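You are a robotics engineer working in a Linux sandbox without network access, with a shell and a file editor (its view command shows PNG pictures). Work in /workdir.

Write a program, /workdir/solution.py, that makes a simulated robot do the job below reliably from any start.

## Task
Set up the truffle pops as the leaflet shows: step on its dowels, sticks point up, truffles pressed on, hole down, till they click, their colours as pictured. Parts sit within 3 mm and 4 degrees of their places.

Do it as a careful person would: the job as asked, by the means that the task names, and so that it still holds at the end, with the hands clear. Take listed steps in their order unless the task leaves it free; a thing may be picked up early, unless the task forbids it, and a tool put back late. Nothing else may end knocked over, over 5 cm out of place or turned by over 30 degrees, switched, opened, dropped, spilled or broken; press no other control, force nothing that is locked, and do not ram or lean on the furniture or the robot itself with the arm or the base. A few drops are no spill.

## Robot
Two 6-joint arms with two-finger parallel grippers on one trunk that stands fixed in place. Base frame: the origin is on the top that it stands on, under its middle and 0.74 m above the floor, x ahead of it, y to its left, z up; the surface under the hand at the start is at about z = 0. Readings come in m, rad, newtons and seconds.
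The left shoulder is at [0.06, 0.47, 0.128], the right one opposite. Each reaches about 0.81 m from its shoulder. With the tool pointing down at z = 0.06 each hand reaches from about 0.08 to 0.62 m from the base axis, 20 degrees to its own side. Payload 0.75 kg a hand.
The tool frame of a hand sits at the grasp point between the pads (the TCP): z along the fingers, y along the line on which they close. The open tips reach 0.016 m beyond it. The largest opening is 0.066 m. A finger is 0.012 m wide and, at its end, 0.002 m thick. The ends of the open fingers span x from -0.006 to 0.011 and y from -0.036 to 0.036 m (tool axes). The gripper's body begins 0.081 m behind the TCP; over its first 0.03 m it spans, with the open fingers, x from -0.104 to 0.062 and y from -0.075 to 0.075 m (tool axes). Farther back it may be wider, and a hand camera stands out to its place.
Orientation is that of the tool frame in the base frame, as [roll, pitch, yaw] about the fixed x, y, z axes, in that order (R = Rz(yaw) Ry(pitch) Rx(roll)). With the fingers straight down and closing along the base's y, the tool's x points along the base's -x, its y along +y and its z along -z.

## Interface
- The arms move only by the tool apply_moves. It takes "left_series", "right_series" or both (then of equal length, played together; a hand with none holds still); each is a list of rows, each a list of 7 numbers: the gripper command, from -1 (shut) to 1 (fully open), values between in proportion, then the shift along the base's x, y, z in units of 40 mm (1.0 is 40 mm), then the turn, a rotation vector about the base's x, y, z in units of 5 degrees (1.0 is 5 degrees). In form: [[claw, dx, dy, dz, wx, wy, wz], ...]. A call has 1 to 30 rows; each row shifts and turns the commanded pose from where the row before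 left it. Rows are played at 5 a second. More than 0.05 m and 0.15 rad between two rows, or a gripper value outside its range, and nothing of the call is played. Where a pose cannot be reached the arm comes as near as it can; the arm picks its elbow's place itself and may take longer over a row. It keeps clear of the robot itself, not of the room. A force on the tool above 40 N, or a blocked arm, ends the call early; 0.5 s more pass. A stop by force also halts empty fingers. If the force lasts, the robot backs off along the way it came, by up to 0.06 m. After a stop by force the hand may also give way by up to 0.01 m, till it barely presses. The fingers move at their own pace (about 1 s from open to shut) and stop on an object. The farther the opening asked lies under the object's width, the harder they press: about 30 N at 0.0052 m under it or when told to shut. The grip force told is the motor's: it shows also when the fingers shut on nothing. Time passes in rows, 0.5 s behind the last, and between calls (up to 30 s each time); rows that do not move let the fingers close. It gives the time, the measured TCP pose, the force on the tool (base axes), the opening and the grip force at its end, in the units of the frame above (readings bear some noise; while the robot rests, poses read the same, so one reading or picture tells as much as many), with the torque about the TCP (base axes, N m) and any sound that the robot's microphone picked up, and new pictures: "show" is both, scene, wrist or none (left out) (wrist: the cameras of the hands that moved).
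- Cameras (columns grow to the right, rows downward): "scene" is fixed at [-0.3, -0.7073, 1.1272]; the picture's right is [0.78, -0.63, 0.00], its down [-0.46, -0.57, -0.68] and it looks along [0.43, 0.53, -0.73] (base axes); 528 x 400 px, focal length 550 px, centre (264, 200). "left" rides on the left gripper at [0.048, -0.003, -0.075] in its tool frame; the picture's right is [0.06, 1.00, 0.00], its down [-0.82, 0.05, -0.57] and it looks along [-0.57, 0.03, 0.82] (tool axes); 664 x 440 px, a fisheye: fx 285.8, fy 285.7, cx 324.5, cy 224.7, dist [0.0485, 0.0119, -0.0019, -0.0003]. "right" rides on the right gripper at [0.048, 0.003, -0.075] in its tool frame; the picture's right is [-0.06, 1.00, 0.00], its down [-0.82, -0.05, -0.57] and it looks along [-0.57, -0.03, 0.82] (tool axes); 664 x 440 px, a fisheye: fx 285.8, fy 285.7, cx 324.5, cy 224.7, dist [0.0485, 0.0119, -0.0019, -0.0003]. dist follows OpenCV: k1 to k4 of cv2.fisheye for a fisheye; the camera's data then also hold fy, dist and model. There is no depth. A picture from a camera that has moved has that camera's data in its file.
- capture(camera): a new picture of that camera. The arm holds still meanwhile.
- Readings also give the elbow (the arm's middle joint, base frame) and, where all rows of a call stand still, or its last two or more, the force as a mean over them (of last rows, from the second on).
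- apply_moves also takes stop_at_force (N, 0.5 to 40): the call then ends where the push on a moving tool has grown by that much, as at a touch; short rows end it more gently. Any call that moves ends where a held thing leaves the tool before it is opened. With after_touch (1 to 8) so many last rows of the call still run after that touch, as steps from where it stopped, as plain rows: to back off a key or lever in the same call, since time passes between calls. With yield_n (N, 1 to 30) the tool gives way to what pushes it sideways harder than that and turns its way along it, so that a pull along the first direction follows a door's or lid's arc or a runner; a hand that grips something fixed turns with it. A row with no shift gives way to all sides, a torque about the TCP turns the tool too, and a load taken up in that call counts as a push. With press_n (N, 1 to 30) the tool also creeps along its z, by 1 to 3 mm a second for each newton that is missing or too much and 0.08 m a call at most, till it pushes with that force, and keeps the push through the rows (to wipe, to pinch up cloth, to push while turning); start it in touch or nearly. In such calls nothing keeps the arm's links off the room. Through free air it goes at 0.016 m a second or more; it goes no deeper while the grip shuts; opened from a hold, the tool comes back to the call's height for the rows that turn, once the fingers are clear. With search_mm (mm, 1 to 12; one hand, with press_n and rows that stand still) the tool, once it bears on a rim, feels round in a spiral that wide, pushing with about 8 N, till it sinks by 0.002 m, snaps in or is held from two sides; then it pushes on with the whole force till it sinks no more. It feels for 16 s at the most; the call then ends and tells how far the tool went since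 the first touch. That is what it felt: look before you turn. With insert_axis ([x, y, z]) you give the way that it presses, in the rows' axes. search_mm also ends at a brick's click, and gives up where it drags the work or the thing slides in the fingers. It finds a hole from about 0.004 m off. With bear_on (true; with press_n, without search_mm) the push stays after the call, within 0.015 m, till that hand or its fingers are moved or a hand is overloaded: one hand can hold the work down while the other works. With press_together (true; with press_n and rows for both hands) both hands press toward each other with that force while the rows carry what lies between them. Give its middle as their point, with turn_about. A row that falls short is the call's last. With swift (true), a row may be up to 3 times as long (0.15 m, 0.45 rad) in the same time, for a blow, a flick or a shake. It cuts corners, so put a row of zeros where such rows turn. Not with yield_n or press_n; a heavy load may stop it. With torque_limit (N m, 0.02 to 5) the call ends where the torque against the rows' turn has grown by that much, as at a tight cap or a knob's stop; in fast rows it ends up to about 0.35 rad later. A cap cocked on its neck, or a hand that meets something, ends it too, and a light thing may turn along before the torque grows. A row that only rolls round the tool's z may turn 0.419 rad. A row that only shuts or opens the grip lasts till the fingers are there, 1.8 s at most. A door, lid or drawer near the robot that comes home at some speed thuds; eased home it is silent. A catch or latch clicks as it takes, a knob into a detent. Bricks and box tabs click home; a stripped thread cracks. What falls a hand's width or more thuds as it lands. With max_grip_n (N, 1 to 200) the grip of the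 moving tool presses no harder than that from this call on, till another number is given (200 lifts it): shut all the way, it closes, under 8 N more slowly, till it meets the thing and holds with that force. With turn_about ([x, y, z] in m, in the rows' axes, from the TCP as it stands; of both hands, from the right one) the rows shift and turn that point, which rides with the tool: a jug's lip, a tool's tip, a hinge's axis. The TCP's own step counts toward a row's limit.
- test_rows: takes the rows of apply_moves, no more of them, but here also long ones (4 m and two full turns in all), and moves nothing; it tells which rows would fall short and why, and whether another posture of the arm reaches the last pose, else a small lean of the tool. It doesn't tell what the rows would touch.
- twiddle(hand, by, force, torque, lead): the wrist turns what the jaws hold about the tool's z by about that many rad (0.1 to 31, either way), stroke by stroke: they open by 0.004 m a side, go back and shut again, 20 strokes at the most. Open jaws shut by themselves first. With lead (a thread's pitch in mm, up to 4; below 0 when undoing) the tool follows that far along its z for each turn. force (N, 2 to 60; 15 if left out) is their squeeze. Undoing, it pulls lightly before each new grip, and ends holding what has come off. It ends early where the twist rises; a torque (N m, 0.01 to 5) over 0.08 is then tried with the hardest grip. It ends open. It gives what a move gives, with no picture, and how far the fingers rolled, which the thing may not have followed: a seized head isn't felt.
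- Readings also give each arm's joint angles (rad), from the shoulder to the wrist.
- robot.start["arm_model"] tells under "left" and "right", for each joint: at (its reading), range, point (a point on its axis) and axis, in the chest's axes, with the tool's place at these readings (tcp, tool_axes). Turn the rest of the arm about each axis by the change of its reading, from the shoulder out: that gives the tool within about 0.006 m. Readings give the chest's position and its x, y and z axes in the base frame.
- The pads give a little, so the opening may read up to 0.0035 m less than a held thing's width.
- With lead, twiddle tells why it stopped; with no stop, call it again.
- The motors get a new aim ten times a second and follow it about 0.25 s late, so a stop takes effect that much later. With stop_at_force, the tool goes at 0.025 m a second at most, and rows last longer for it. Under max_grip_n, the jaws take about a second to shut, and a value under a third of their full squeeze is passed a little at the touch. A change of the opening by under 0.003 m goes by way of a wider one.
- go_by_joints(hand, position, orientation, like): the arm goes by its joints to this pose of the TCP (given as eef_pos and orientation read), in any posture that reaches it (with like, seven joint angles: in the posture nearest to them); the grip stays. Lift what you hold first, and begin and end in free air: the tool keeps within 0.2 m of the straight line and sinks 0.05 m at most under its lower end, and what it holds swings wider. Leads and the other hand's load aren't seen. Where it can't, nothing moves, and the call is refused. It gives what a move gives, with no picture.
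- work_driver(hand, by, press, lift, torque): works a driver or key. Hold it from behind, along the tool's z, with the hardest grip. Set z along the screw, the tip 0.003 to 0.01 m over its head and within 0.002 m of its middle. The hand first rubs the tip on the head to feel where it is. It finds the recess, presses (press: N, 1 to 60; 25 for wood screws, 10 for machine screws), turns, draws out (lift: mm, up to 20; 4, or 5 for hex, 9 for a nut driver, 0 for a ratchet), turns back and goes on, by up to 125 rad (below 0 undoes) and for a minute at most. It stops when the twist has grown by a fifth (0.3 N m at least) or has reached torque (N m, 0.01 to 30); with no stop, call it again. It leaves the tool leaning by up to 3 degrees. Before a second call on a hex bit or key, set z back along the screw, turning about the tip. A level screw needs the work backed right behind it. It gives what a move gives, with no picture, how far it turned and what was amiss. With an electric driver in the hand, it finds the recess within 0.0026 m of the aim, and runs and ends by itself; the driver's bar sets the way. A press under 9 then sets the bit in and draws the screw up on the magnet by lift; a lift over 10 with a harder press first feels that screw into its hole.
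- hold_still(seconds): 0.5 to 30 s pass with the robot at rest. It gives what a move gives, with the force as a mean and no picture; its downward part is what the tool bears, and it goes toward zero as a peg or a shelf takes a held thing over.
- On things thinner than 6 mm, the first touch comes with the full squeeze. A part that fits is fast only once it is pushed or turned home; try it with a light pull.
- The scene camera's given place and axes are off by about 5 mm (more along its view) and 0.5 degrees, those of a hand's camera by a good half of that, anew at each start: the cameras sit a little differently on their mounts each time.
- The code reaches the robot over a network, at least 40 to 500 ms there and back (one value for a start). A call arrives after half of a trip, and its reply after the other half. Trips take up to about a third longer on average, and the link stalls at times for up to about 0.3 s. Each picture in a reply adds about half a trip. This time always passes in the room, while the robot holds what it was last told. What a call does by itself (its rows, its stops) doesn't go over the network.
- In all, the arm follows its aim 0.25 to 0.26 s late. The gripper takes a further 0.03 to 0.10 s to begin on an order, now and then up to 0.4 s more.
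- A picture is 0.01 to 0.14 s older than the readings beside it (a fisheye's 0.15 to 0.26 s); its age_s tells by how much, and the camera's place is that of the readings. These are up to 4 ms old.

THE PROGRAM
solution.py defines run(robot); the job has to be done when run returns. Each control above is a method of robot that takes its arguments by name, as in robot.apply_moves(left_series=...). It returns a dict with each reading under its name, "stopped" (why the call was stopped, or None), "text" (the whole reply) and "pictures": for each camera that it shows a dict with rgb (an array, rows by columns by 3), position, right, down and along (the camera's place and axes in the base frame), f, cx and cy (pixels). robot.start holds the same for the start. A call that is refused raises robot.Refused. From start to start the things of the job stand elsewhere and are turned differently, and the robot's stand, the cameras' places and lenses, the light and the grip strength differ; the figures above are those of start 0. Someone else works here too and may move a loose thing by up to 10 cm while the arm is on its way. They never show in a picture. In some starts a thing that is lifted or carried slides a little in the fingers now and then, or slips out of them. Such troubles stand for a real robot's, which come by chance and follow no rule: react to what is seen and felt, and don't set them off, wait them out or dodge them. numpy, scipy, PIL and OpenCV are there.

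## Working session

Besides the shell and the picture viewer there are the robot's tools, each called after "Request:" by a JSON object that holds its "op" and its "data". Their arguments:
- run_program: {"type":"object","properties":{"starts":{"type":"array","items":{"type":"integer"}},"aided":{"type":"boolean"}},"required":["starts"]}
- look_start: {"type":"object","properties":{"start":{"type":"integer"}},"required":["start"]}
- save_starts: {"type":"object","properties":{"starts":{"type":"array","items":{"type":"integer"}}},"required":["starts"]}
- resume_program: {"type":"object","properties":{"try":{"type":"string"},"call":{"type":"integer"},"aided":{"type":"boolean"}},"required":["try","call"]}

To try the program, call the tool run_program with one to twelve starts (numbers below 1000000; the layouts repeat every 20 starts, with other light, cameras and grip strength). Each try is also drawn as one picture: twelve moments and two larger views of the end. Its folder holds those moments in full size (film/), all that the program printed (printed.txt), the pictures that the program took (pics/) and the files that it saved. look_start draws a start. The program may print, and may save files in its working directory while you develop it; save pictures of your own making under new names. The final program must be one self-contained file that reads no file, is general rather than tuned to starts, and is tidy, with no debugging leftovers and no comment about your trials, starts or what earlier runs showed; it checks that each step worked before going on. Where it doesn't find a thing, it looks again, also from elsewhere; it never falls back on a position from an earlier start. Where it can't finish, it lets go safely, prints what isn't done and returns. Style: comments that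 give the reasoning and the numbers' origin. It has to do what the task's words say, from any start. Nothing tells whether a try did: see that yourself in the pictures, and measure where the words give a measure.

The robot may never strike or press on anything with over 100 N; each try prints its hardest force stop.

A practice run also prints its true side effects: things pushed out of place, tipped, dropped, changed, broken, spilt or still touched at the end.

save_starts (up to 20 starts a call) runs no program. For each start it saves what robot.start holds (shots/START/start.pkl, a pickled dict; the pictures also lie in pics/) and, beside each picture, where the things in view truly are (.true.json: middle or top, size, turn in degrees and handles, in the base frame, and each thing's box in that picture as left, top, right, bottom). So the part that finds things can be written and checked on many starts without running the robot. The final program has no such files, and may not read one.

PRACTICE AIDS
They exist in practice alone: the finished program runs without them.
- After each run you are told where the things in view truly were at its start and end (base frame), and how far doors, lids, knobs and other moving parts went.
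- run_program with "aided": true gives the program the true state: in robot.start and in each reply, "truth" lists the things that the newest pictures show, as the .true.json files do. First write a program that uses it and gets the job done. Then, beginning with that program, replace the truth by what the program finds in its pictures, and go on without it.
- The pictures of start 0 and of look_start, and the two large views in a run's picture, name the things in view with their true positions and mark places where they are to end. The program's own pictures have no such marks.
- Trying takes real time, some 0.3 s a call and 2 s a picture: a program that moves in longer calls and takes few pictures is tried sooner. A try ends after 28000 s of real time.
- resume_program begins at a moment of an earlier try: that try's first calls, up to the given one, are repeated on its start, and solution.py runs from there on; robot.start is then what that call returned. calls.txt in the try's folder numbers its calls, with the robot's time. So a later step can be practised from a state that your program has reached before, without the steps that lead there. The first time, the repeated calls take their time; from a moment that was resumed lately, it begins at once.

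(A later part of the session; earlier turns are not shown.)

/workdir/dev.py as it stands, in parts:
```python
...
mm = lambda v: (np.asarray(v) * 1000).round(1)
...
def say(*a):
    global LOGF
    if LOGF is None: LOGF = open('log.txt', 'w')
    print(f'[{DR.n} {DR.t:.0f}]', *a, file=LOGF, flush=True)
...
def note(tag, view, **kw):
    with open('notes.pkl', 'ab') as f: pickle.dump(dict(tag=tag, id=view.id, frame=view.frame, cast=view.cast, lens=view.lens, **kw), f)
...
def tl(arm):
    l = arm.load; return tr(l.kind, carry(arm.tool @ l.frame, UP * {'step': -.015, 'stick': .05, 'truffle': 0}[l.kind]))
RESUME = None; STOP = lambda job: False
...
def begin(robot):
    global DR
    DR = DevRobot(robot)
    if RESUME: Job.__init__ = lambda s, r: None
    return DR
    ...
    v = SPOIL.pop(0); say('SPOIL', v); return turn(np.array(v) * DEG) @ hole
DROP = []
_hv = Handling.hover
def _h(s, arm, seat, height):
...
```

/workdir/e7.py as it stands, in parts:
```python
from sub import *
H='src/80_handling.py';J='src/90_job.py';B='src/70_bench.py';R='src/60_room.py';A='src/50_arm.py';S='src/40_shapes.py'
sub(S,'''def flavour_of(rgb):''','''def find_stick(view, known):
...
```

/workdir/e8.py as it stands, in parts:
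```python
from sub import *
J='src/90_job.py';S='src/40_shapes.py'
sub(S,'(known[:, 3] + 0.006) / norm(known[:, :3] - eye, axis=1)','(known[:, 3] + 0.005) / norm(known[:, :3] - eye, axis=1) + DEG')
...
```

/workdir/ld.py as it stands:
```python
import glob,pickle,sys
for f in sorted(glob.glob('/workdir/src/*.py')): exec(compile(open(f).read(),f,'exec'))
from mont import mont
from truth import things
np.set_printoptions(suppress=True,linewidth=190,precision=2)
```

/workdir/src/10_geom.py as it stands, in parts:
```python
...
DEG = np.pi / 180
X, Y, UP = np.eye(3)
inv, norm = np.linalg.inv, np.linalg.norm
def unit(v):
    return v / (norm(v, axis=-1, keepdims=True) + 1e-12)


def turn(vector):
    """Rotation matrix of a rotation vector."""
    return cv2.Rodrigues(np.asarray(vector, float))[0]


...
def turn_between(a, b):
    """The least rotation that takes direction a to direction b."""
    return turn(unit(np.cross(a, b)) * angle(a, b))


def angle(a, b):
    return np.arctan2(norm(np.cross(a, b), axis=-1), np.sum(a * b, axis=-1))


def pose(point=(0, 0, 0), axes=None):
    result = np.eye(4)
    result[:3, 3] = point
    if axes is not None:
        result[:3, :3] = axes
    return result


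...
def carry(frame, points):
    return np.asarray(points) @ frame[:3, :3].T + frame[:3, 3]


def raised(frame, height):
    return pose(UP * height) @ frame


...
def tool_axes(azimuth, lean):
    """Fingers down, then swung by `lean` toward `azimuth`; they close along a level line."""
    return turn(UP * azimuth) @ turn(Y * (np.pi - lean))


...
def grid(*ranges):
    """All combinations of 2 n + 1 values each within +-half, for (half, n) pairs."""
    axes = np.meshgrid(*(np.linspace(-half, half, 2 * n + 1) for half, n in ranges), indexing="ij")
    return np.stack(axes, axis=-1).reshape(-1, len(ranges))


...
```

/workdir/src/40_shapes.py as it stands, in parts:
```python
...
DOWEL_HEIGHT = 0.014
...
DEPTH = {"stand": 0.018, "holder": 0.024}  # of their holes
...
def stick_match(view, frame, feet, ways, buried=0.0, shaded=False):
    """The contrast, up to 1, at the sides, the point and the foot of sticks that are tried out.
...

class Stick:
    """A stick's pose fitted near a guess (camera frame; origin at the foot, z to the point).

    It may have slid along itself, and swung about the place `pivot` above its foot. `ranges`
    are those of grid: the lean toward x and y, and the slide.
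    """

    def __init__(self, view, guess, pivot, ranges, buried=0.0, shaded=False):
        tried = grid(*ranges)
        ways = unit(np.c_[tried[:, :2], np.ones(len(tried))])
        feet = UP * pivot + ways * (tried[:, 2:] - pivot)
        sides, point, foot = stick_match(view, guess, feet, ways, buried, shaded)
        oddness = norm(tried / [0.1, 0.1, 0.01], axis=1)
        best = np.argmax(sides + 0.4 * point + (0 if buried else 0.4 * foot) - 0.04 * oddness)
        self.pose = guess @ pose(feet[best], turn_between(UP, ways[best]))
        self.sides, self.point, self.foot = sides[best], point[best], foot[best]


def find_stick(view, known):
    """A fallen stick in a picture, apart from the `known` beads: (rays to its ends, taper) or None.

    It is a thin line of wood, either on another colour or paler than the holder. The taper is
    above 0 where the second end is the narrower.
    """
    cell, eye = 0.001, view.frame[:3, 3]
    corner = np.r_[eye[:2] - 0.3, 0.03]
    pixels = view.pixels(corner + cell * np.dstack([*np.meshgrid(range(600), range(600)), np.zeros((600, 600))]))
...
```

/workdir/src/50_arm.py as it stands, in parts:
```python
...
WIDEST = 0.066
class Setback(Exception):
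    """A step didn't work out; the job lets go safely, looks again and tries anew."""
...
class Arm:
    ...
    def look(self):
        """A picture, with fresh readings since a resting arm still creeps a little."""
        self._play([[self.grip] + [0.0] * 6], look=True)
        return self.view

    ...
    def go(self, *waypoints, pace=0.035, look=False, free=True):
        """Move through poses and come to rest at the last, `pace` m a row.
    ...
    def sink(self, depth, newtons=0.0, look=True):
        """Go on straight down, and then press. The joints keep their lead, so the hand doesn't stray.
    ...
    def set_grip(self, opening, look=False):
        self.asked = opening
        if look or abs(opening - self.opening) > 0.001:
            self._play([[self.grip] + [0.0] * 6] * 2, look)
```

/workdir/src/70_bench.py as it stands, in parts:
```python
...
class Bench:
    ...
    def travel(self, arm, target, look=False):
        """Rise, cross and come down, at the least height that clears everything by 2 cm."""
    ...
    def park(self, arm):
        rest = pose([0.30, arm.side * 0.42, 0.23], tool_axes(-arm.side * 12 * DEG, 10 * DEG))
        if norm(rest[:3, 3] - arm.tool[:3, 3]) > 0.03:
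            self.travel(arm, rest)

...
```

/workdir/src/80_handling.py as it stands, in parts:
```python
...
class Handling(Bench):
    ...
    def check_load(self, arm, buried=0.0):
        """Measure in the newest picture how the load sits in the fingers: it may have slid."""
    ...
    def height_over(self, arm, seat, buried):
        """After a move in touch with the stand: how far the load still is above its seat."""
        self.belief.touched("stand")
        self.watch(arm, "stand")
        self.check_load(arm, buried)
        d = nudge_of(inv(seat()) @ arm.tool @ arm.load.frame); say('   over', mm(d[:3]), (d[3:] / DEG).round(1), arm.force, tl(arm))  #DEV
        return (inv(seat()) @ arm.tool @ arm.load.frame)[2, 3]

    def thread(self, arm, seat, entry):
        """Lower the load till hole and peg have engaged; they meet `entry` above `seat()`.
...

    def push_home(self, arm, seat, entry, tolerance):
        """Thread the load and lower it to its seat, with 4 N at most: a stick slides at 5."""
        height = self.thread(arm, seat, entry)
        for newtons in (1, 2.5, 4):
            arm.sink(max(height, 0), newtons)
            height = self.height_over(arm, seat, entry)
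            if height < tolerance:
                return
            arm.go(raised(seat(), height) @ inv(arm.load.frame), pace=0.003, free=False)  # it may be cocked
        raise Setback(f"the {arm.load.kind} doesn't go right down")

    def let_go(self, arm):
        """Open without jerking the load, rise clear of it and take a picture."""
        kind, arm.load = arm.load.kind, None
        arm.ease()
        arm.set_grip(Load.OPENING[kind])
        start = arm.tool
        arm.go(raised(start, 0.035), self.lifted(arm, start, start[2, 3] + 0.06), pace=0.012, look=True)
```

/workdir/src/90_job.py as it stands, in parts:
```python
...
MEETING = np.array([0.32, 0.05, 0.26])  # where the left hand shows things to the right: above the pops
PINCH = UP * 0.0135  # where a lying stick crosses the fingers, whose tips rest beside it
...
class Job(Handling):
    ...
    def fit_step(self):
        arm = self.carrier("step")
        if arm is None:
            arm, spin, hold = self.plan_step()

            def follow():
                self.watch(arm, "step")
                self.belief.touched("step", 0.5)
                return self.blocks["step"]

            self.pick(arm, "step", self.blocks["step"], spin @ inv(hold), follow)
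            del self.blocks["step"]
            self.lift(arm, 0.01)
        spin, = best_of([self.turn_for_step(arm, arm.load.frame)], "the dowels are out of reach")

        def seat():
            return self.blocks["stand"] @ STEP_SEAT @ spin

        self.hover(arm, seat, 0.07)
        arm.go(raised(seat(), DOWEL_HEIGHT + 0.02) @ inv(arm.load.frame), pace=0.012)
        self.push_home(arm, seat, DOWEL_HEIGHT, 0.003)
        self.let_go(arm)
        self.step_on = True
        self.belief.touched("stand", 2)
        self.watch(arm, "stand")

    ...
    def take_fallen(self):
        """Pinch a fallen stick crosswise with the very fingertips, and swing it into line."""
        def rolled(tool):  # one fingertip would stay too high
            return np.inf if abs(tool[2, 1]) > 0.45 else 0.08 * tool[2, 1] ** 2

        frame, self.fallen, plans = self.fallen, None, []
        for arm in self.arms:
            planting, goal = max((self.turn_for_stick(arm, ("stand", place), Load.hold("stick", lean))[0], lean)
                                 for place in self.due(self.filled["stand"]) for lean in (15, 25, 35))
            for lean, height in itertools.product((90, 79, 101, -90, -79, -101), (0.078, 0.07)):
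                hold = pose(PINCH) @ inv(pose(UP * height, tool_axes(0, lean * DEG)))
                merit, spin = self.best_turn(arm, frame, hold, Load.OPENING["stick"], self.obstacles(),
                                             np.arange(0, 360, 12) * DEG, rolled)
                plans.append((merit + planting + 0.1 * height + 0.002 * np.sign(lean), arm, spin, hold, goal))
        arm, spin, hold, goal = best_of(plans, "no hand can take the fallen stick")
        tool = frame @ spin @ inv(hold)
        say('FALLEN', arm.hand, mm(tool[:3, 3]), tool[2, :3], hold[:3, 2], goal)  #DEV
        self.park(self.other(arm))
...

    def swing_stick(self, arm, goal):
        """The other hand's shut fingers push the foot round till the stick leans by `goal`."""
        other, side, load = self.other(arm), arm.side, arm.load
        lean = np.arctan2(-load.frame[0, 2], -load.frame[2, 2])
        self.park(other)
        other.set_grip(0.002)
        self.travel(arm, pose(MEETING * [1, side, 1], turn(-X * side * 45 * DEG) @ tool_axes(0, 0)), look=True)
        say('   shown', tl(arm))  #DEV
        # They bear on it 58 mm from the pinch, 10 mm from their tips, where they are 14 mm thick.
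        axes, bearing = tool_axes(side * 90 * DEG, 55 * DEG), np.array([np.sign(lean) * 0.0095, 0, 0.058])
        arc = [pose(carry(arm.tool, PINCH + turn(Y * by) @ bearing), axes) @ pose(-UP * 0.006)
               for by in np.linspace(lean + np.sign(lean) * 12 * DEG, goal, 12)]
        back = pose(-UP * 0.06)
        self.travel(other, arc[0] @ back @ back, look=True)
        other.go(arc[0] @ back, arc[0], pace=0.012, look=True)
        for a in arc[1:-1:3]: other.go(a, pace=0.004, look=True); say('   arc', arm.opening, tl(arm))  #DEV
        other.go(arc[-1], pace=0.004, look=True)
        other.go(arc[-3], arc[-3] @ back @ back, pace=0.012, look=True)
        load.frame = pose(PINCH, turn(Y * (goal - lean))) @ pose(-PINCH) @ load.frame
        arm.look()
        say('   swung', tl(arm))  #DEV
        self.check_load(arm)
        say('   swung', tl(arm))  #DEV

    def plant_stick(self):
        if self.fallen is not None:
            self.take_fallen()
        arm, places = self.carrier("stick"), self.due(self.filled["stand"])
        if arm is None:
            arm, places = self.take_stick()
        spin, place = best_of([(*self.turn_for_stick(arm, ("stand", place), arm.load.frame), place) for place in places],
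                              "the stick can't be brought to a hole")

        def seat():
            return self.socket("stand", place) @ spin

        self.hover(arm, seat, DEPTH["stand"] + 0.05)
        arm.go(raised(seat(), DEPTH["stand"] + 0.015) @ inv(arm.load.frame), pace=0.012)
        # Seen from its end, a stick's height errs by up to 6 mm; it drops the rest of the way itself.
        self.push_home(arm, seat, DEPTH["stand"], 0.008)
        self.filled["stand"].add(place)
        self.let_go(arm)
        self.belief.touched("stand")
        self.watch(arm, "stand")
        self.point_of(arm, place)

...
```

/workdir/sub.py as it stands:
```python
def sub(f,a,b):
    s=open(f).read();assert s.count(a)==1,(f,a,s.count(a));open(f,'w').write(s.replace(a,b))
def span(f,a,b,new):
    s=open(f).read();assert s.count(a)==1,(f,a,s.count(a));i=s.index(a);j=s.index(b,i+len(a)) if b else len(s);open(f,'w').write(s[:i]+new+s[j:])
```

```bash
cd /workdir && cat nv.py sub.py mont.py; for s in 40 41 42 44 51; do echo == $s; grep -E "swung|shown|FALLEN|pinched|left the|slipped" runs/016_start$s/log.txt | cut -c1-130; done; ls runs/016_start41/im | sed -n '/009[0-9]/p'
```

```text
from ld import *
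def notes(run):
    f=open(f'runs/{run}/notes.pkl','rb');N=[]
    try:
        while 1:N.append(pickle.load(f))
    except EOFError:pass
    for n in N:n['run']=run
    return N
def V(n):
    s=int(n['run'].split('start')[1]);cam=n['id'].split('_')[1]
    p=dict(n.get('lens') or pickle.load(open(f'shots/{s}/start.pkl','rb'))['pictures'][cam]);p['rgb']=cv2.imread(f"runs/{n['run']}/im/{n['id']}.jpg")[...,::-1]
    v=View(p,n.get('cast'));v.frame=n['frame'];return v
def crop(v,c,r=50,k=4,marks=(),im=None):
    im=v.raw[...,::-1] if im is None else im
    M=np.array([[k,0,k*(r-c[0])],[0,k,k*(r-c[1])]],float);o=cv2.warpAffine(np.ascontiguousarray(im),M,(int(2*r*k),int(2*r*k)),flags=cv2.INTER_CUBIC)
    for p,col in marks:
        for q in np.reshape(p,(-1,2)):cv2.circle(o,tuple((M@np.r_[q,1]).round().astype(int).tolist()),1,col,-1)
    return o
class U_(pickle.Unpickler):
    def persistent_load(s, i): return None if i in('robot','none') else G[i[1:]]
import ld;G=ld.__dict__;G['say']=print;G['mm']=mm=lambda v:(np.asarray(v)*1000).round(1);G['note']=G['tr']=G['tl']=lambda *a,**k:None
def load(p):return U_(open('runs/'+p,'rb')).load()[0]
def draw(v,frame,shape,k=2,im=None,col=(0,0,255)):
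    if im is None: im=cv2.resize(v.raw[...,::-1],None,fx=k,fy=k,interpolation=cv2.INTER_CUBIC)
    ol,h=shape(inv(frame)[:3,3]);P=[s[0]+t*(s[1]-s[0]) for S in ol.values() for s in S for t in np.linspace(0,1,int(norm(s[1]-s[0])/.004)+2)]+list(h)
    for p in v.project(carry(frame,P)):cv2.circle(im,(int(round(p[0]*k+(k-1)/2)),int(round(p[1]*k+(k-1)/2))),1,col,-1)
    return im
def sub(f,a,b):
    s=open(f).read();assert s.count(a)==1,(f,a,s.count(a));open(f,'w').write(s.replace(a,b))
def span(f,a,b,new):
    s=open(f).read();assert s.count(a)==1,(f,a,s.count(a));i=s.index(a);j=s.index(b,i+len(a)) if b else len(s);open(f,'w').write(s[:i]+new+s[j:])
import sys,cv2,numpy as np,os
def mont(ims,cols,out,scale=1,labels=None):
    o=[]
    for i,im in enumerate(ims):
        if isinstance(im,str):
            l=os.path.basename(im); im=cv2.imread(im)
        else: l=''
        if labels: l=str(labels[i])
        im=cv2.resize(im,None,fx=scale,fy=scale,interpolation=cv2.INTER_CUBIC if scale>1 else cv2.INTER_AREA) if scale!=1 else im.copy()
        cv2.putText(im,l,(4,14),0,0.45,(0,255,255),1); o.append(im)
    h=max(i.shape[0] for i in o);w=max(i.shape[1] for i in o)
    o=[cv2.copyMakeBorder(i,0,h-i.shape[0],0,w-i.shape[1],0) for i in o]
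    while len(o)%cols:o.append(o[0]*0)
    cv2.imwrite(out,np.vstack([np.hstack(o[i:i+cols]) for i in range(0,len(o),cols)]))
if __name__=='__main__':
    mont(sys.argv[3:],int(sys.argv[1]),'/workdir/v/m.png',float(sys.argv[2]))
== 40
[56 146] FALLEN left [259.5 248.7  29.8] [ 0.031  0.407 -0.913] [ 1.  0. -0.] 15
[62 161]    pinched 0.0037 [-3.5  1.8 14.8]
[66 172]    shown TRUE d[ 4.4 -6.4 -0.9] z0.241 yaw91.0 tilt90
[75 196]    swung TRUE d[-7.5 -8.7 -3.7] z0.22 yaw-4.0 tilt45
[75 196]    swung TRUE d[ -3.3 -15.5 -10.5] z0.22 yaw-4.0 tilt45
[222 558] FALLEN left [210.6 286.9  28. ] [ 0.187  0.208 -0.96 ] [0.982 0.    0.191] 15
[228 572]    pinched 0.0035 [-6.7 -2.3 24.5]
[232 582]    shown TRUE d[ 7.8 -4.  -0.1] z0.245 yaw-2.0 tilt99
[239 602]    >> heard: thud | stopped in row 7 (left hand): the held thing left the tool; the commanded pose is now the measured o
[239 602] SETBACK stopped in row 7 (left hand): the held thing left the tool; the commanded pose is now the measured one
== 41
[78 207] FALLEN left [353.3  16.6  29.6] [-0.186  0.    -0.983] [-0.982  0.     0.191] 15
[84 222]    pinched 0.0036 [-1.1  1.2  7.3]
[88 231]    shown TRUE d[-2.3 -4.9  0.6] z0.26 yaw-93.0 tilt98
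[97 256]    swung TRUE d[ 1.9 -9.7 -6.5] z0.23 yaw-71.0 tilt46
[97 256]    swung TRUE d[ 2.3 -6.9 -3.5] z0.23 yaw-71.0 tilt46
== 42
[27 86]    >> stopped in row 11 (left hand): the held thing left the tool; the commanded pose is now the measured one
[27 86] SETBACK stopped in row 11 (left hand): the held thing left the tool; the commanded pose is now the measured one
[81 207] FALLEN left [368.8 118.3  29.3] [ 0.194  0.    -0.981] [-0.982  0.    -0.191] 15
[87 221]    pinched 0.0037 [-1.2 -0.7 12.3]
[91 232]    shown TRUE d[-1.9 -1.2 -0.8] z0.247 yaw-92.0 tilt82
[100 255]    swung TRUE d[-2.4 -0.9 -2.3] z0.23 yaw-101.0 tilt46
[100 255]    swung TRUE d[-0.4 -2.7 -3.6] z0.23 yaw-101.0 tilt46
[150 368] FALLEN left [267.9 271.9  56.3] [-0.155  0.    -0.988] [-0.982  0.    -0.191] 15
[156 383]    pinched 0.0037 [ 0.9 -1.7  2.8]
[159 390]    shown TRUE d[-1.3  1.4  1.9] z0.244 yaw99.0 tilt83
[168 414]    swung TRUE d[ 0.3 -0.3 -0.3] z0.231 yaw140.0 tilt47
[168 414]    swung TRUE d[ 1.  -1.5 -1.6] z0.231 yaw140.0 tilt47
== 44
[65 177] FALLEN left [326.9 540.4  15.5] [ 0.009  0.    -1.   ] [-1.  0.  0.] 15
[71 192]    pinched 0.0038 [-3.7 -2.8 17.2]
[75 203]    shown TRUE d[ 1.3 -0.   1.1] z0.243 yaw-98.0 tilt90
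[84 227]    swung TRUE d[ 3.3 -1.9 -0.8] z0.223 yaw37.0 tilt44
[84 227]    swung TRUE d[ 1.6 -4.  -2.4] z0.223 yaw37.0 tilt44
[135 342] FALLEN left [216.  126.2  54.6] [-0.026  0.407 -0.913] [-1.  0.  0.] 15
[141 357]    pinched 0.0038 [-2.1  0.9  4. ]
[145 369]    shown TRUE d[-2.   3.5  4.1] z0.25 yaw-96.0 tilt93
[154 393]    swung TRUE d[ 0.4 -0.8  0.3] z0.231 yaw2.0 tilt45
[154 393]    swung TRUE d[-0.2 -2.4 -1.6] z0.231 yaw2.0 tilt45
== 51
[59 165] FALLEN left [399.5  75.9  30.5] [-0.007 -0.208 -0.978] [-1.  0.  0.] 15
[65 181]    pinched 0.0038 [-2.3  3.4  7.3]
[69 192]    shown TRUE d[1.4 1.1 0.1] z0.253 yaw-89.0 tilt90
[78 217]    swung TRUE d[ 1.4  0.7 -1.2] z0.232 yaw-19.0 tilt46
[78 217]    swung TRUE d[ 1.9 -0.  -2.1] z0.232 yaw-19.0 tilt46
[123 333] FALLEN left [313.5 249.3  29.6] [-0.191  0.208 -0.959] [ 0.982  0.    -0.191] 15
[129 348]    pinched 0.0035 [-6.8 -0.4 15.7]
[132 357]    shown TRUE d[ 0.4  0.8 -0.8] z0.24 yaw67.0 tilt81
[141 383]    swung TRUE d[ 0.2 -3.2 -4.6] z0.222 yaw-15.0 tilt43
[141 383]    swung TRUE d[ -4.4 -11.6 -13.4] z0.222 yaw-15.0 tilt43
0090_right.jpg
0091_right.jpg
0092_right.jpg
0093_right.jpg
0094_right.jpg
0095_right.jpg
0096_right.jpg
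0097_left.jpg
0099_left.jpg
```

```bash
cd /workdir && python3 mont.py 2 0.8 runs/016_start41/im/0096_right.jpg runs/016_start41/im/0097_left.jpg runs/016_start51/im/0140_right.jpg runs/016_start51/im/0141_left.jpg runs/016_start40/im/0074_right.jpg runs/016_start40/im/0075_left.jpg
```

```text
(no output)
```

View /workdir/v/m.png

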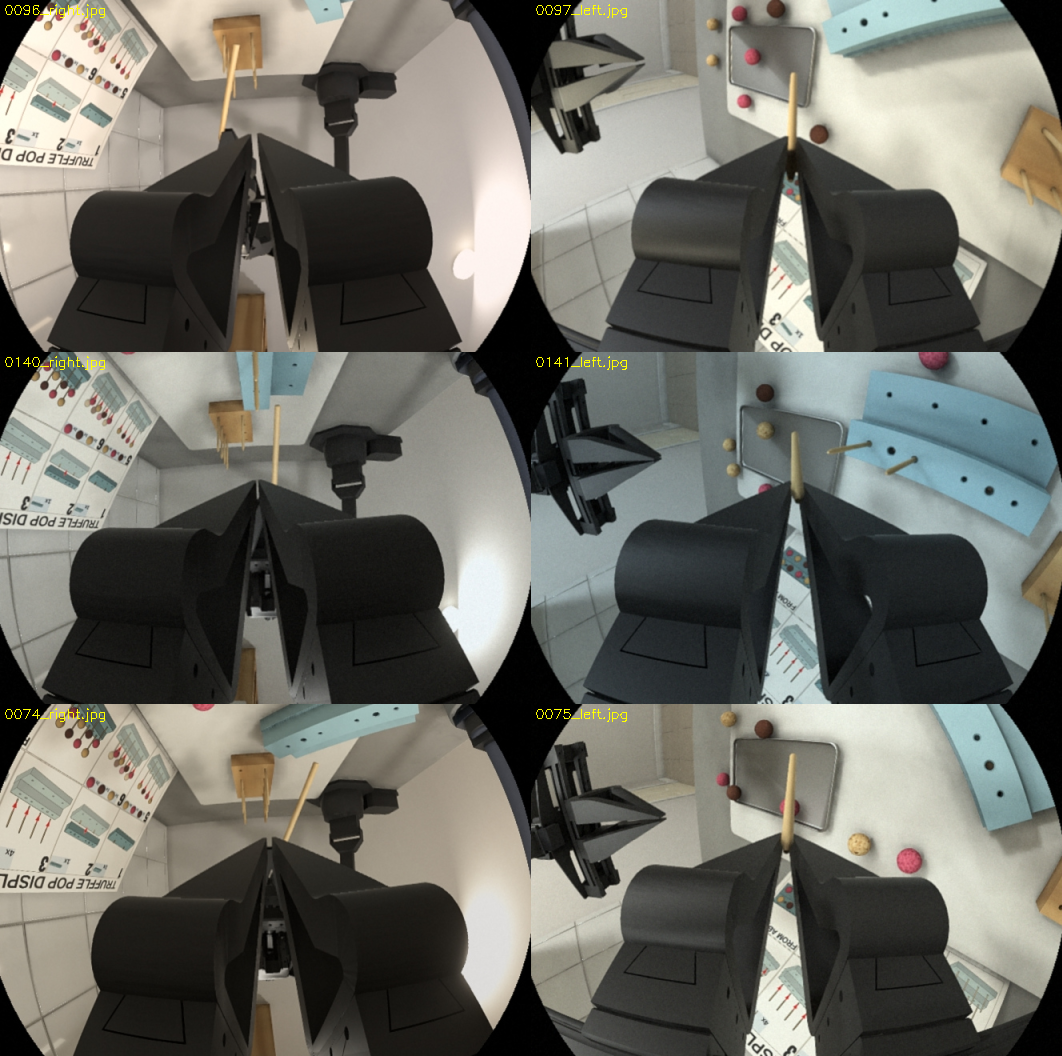

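```bash
cd /workdir && cat > e.py <<'EOF'
from sub import *
f='src/40_shapes.py'
span(f,'class Stick:','def find_stick','''class Stick:
    """A stick's pose fitted near a guess (camera frame; origin at the foot, z to the point).

    It may have swung about the place `pivot` above its foot. `ranges` are those of grid: the
    lean toward x and y, and the slide along itself. `shift` is one more, along x.
    """

    def __init__(self, view, guess, pivot, ranges, buried=0.0, shaded=False, shift=(0, 0)):
        tried = grid(*ranges, shift)
        ways = unit(np.c_[tried[:, :2], np.ones(len(tried))])
        feet = UP * pivot + ways * (tried[:, 2:3] - pivot) + X * tried[:, 3:]
        sides, point, foot = stick_match(view, guess, feet, ways, buried, shaded)
        oddness = norm(tried / [0.1, 0.1, 0.01, 0.01], axis=1)
        best = np.argmax(sides + 0.4 * point + (0 if buried else 0.4 * foot) - 0.04 * oddness)
        self.pose = guess @ pose(feet[best], turn_between(UP, ways[best]))
        self.sides = sides[best]
        self.point, self.foot = point[best], foot[best]  #DEV


''')
f='src/90_job.py'
span(f,'    def swing_stick','    def plant_stick','''    def swing_stick(self, arm, goal):
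        """The other hand's shut fingers push the foot round till the stick leans by `goal`."""
        other, side, load = self.other(arm), arm.side, arm.load
        lean = np.arctan2(-load.frame[0, 2], -load.frame[2, 2])
        self.park(other)
        other.set_grip(0.002)
        self.travel(arm, pose(MEETING * [1, side, 1], turn(-X * side * 45 * DEG) @ tool_axes(0, 0)))
        # They bear on it 58 mm from the pinch, 10 mm from their tips, where they are 14 mm thick.
        axes, bearing = tool_axes(side * 90 * DEG, 55 * DEG), np.array([np.sign(lean) * 0.0095, 0, 0.058])
        arc = [pose(carry(arm.tool, PINCH + turn(Y * by) @ bearing), axes) @ pose(-UP * 0.006)
               for by in np.linspace(lean + np.sign(lean) * 12 * DEG, goal, 12)]
        back = pose(-UP * 0.06)
        self.travel(other, arc[0] @ back @ back)
        other.go(arc[0] @ back, arc[0], pace=0.012)
        other.go(*arc[1:], pace=0.004)
        other.go(arc[-3], arc[-3] @ back @ back, pace=0.012)
        other.set_grip(WIDEST, look=True)
        arm.look()
        # The other hand's camera tells from the side how it leans, its own then where it lies.
        load.frame = pose(PINCH, turn(Y * (goal - lean))) @ pose(-PINCH) @ load.frame
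        say('   swung', tl(arm))  #DEV
        for eye, swing, slide, shift in ((other, (0.24, 24), (0.012, 8), (0.009, 9)), (arm, (0, 0), (0.003, 3), (0.004, 16))):
            seen = inv(eye.camera) @ arm.tool
            note('swung', eye.view, T0=seen @ load.frame, seen=seen)  #DEV
            load.frame = inv(seen) @ Stick(eye.view, seen @ load.frame, 0.04, (swing, (0, 0), slide), 0, eye is arm, shift).pose
            say('   swung', tl(arm), round(angle((arm.tool @ load.frame)[:3, 2], UP) / DEG, 1))  #DEV
        self.check_load(arm)
        say('   swung', tl(arm), round(angle((arm.tool @ load.frame)[:3, 2], UP) / DEG, 1))  #DEV

''')
span(f,"        # Seen from its end, a stick's","        self.filled[\"stand\"].add(place)",'''        # Seen from its end, a stick's height errs by up to 6 mm. Once in its hole it drops the rest
        # of the way itself; if it were drawn out cocked, it would lift the step.
        self.push_home(arm, seat, DEPTH["stand"], 0.006)
''')
sub(f,'''        self.push_home(arm, seat, DOWEL_HEIGHT, 0.003)
''','''        if not self.push_home(arm, seat, DOWEL_HEIGHT, 0.003):
            raise Setback("the step doesn't go right down")
''')
f='src/80_handling.py'
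span(f,'    def push_home','    def let_go','''    def push_home(self, arm, seat, entry, tolerance):
        """Thread the load and lower it, with 4 N at most: a stick slides at 5. Is it seen seated?"""
        height = self.thread(arm, seat, entry)
        for newtons in (1, 2.5, 4):
            arm.sink(max(height, 0), newtons)
            height = self.height_over(arm, seat, entry)
            if height < tolerance:
                return True
            arm.go(raised(seat(), height) @ inv(arm.load.frame), pace=0.003, free=False)  # it may be cocked
        return False

''')
EOF
python3 e.py && for s in 40 51; do echo == $s; ./lg.sh 016_start$s 75 175 | grep -v -E "settle|stick\?|close" | cut -c1-140 | tail -22; done; echo == 47; ./lg.sh 016_start47 100 200 | grep -E "stick\?|close|pair|SETB|DROP" | head -40 | cut -c1-100
```

```text
== 40
[132 350] over [0.2 1.1 9. ] [ 0.1 -0.2 0.1] [ 0.1 -1.3 5.6] TRUE d[2.5 2.5 9.2] z0.12 yaw-50.0 tilt4
[133 352] load moved [ 1. -0. 3.] [-0. -0.7 -0. ]
[133 352] over [ 7.5 1.3 12.1] [ 0.1 -2.5 0. ] [ 0.1 -2.3 12.8] TRUE d[1.3 5.3 6.1] z0.12 yaw-50.0 tilt0
[135 355] load moved [-0.3 0.6 1.5] [ 0.5 0.2 -0. ]
[135 355] over [ 8.3 0.4 13.2] [ 0.3 -2. 0.2] [ 1. -3.5 13. ] TRUE d[0.7 5.8 5. ] z0.12 yaw-50.0 tilt3
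[137 359] over [ 8.7 -0.8 13.7] [-0.5 -2. 0.3] [ 1.8 -1.5 16. ] TRUE d[0.9 7. 4.5] z0.12 yaw-50.0 tilt4
[138 361] SETBACK the stick doesn't go right down
[145 382] merit 15.1
[147 392] load moved [-9.1 -0.3 -2.5] [-0.2 6.4 0. ]
[152 402] over [ 1.4 0.2 12. ] [ 0.4 -0.1 -0.2] [ 0. -2. 7.5] TRUE d[1.9 3.5 6.2] z0.12 yaw-51.0 tilt2
[153 404] load moved [ 0.3 -0. 3.5] [ 0. -0.2 -0. ]
[153 404] over [12.7 0.5 15.2] [ 0.4 -3. -0.2] [ 0.3 -0.8 16.5] TRUE d[0.2 5.9 3.1] z0.12 yaw-51.0 tilt4
[155 408] load moved [0.3 0.6 1. ] [ 0.5 -0.2 -0. ]
[155 408] over [10.6 -0. 15.7] [ 0.4 -2.8 0.1] [ 1.3 -4.9 15.2] TRUE d[0.4 6.6 2.6] z0.12 yaw-51.0 tilt6
[157 412] over [11.3 -0.1 15.1] [-0.4 -3.1 0. ] [ 1.1 -1.4 17.2] TRUE d[-0.3 7.7 3.2] z0.12 yaw-51.0 tilt7
[158 414] SETBACK the stick doesn't go right down
[165 435] merit 14.6
[167 446] load moved [-13.6 -0. -1.3] [ 0. 9.9 -0. ]
[173 457] over [ 4.8 1.5 14.6] [ 0.4 -1.9 0.1] [ 0.4 -2.2 8.6] TRUE d[1.6 3.5 3.6] z0.12 yaw-51.0 tilt1
[174 458] over [ 7.1 1.5 15. ] [ 0.4 -3. 0.2] [ 0.3 -2.3 11.1] TRUE d[1.4 3.7 3.2] z0.12 yaw-51.0 tilt1
[174 458] MISSED stick 0
[175 460] load moved [-5.5 0.6 -0.8] [ 0.5 4. -0. ]
== 51
[123 333] FALLEN left [313.5 249.3 29.6] [-0.191 0.208 -0.959] [ 0.982 0. -0.191] 15
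[128 347] down [-0.5 -0.1 3.3] [-7.9 4. 26.5]
[129 348] pinched 0.0035 [-6.8 -0.4 15.7]
[132 357] shown TRUE d[ 0.4 0.8 -0.8] z0.24 yaw67.0 tilt81
[135 367] arc 0.0035 TRUE d[ 0.4 -1.2 0.2] z0.241 yaw66.0 tilt81
[136 370] arc 0.0035 TRUE d[ -5.6 -10.2 -8.8] z0.232 yaw31.0 tilt64
[137 373] arc 0.0035 TRUE d[-16.6 -17.2 -15.8] z0.225 yaw9.0 tilt50
[138 376] arc 0.0035 None
[141 383] swung TRUE d[ 0.2 -3.2 -4.6] z0.222 yaw-15.0 tilt43
[141 383] load moved [ 4.3 -0.3 13.1] [-0.2 -3.3 -0. ]
[141 383] swung TRUE d[ -4.4 -11.6 -13.4] z0.222 yaw-15.0 tilt43
[141 383] merit 14.6
[143 393] load moved [ 2.3 -0. -5. ] [ 0. -1.7 0. ]
[145 397] load moved [-4.2 -0.3 1.6] [-0.2 3.1 0. ]
[146 399] load moved [-5. -0.6 -3.3] [-0.5 3.6 0. ]
[147 402] load moved [ 7.1 -0.4 -20.2] [-0.2 -4. -0. ]
[148 404] load moved [0.4 1.2 0. ] [ 0.7 -0.2 0. ]
[149 406] load moved [13.9 1.2 -0. ] [ 0.7 -7.8 0. ]
[151 411] over [-2.1 2.6 10. ] [0.8 0.5 0.3] [ 1. -0.8 2.2] TRUE d[-6.2 6.1 12.6] z0.124 yaw-62.0 tilt1
[152 413] over [1.8 2.9 6.4] [ 0.9 -0.4 0.2] [-1.9 2.4 11. ] TRUE d[-7.5 8. 12.1] z0.12 yaw-62.0 tilt0
[155 418] point 0 [-2.2 1.9 -0. ] 0.44 0.29 TRUE d[-5.5 7.5 18.4] z0.12 yaw-62.0 tilt0
[158 424] END False {'holder': {0, 1, 2, 3, 4}, 'stand': {0, 2, 3}} set() cpu 18.224267081
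== 47
[100 328] close None 25 [ 111.1 -190.3 173.2]
[165 495] DROPPED 0.10662146145416251 [292.4 143.4 207.9]
[165 495] SETBACK dropped
[175 522] stick? False 25
[176 526] stick? True 66
[178 536] close None 25 [ 137.6 -131.9 167.8]
[179 540] close -0.53 91 [146. -37.3 169.6]
[180 543] close None 25 [142.2 -83.3 194.9]
[181 547] close None 25 [ 136.6 -183.4 204. ]
[182 550] stick? False 25
[184 558] stick? False 25
[186 566] stick? False 25
[187 569] stick? False 25
[188 572] stick? True 36
[190 581] close -0.64 76 [187.5 122.4 167.2]
[191 584] close -0.54 86 [259.8 70.7 168.2]
[191 584] pair [288.3 124.9 17.4] [238.6 39.9 16.6] 98.4 [-0.635 -0.544] TRUE d[-2.4 1.6 -0. ] z0.01
```

```bash
cd /workdir && cat > e.py <<'EOF'
from sub import *
f='src/90_job.py'
sub(f,"(0.078, 0.07)):","(0.069, 0.064)):")
sub(f,"# They bear on it 58 mm","# They bear on it 50 mm")
sub(f,"0.0095, 0, 0.058])","0.0095, 0, 0.05])")
sub('dev.py',"    if RESUME: Job.__init__","    if DROPS: DROP.extend(DROPS[int(abs(robot.start['left_eef_pos'][0]) * 1e4 + abs(robot.start['right_eef_pos'][1]) * 1e4) % len(DROPS)]); say('DROP plan', DROP)\n    if RESUME: Job.__init__")
sub('dev.py',"DROP = []\n","DROP = []; DROPS = None\n")
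EOF
python3 e.py && cat src/10_geom.py | sed -n 1,108p && python3 build.py "DROPS=[[('stick',1)],[('stick',6)],[('truffle',10)],[]]"
```

```text
import itertools

import cv2
import numpy as np
from scipy import ndimage
from scipy.spatial import KDTree
from scipy.spatial.transform import Rotation

# ---------------------------------------------------------------------------
# Geometry. Lengths are in m and poses are 4 x 4 matrices.
# ---------------------------------------------------------------------------

DEG = np.pi / 180
X, Y, UP = np.eye(3)
inv, norm = np.linalg.inv, np.linalg.norm


def unit(v):
    return v / (norm(v, axis=-1, keepdims=True) + 1e-12)


def turn(vector):
    """Rotation matrix of a rotation vector."""
    return cv2.Rodrigues(np.asarray(vector, float))[0]


def turn_of(matrix):
    """Rotation vector of a rotation matrix."""
    return Rotation.from_matrix(matrix).as_rotvec()


def turn_between(a, b):
    """The least rotation that takes direction a to direction b."""
    return turn(unit(np.cross(a, b)) * angle(a, b))


def angle(a, b):
    return np.arctan2(norm(np.cross(a, b), axis=-1), np.sum(a * b, axis=-1))


def pose(point=(0, 0, 0), axes=None):
    result = np.eye(4)
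    result[:3, 3] = point
    if axes is not None:
        result[:3, :3] = axes
    return result


def nudge(six):
    """The pose made of a shift and a rotation vector."""
    return pose(six[:3], turn(six[3:]))


def nudge_of(frame):
    return np.r_[frame[:3, 3], turn_of(frame[:3, :3])]


def carry(frame, points):
    return np.asarray(points) @ frame[:3, :3].T + frame[:3, 3]


def raised(frame, height):
    return pose(UP * height) @ frame


def at_height(frame, z):
    return raised(frame, z - frame[2, 3])


def heading(vector):
    return np.arctan2(vector[1], vector[0])


def level(azimuth):
    return np.array([np.cos(azimuth), np.sin(azimuth), 0.0])


def tool_axes(azimuth, lean):
    """Fingers down, then swung by `lean` toward `azimuth`; they close along a level line."""
    return turn(UP * azimuth) @ turn(Y * (np.pi - lean))


def axes_along(z):
    """Axes with this z; their x stands square on Y where it can."""
    x = unit(np.cross(Y if abs(z[1]) < 0.9 else UP, z))
    return np.c_[x, np.cross(z, x), z]


def spun(by):
    return pose(axes=turn(UP * by))


def crossing(points, ways):
    """The point that is nearest to all of some lines."""
    squares = np.eye(3) - np.einsum("ni,nj->nij", ways, ways)
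    return np.linalg.lstsq(squares.sum(axis=0), np.einsum("nij,nj->i", squares, points), rcond=None)[0]


def grid(*ranges):
    """All combinations of 2 n + 1 values each within +-half, for (half, n) pairs."""
    axes = np.meshgrid(*(np.linspace(-half, half, 2 * n + 1) for half, n in ranges), indexing="ij")
    return np.stack(axes, axis=-1).reshape(-1, len(ranges))


def circle(count):
    angles = np.arange(count) * 2 * np.pi / count
    return np.c_[np.cos(angles), np.sin(angles)]
```

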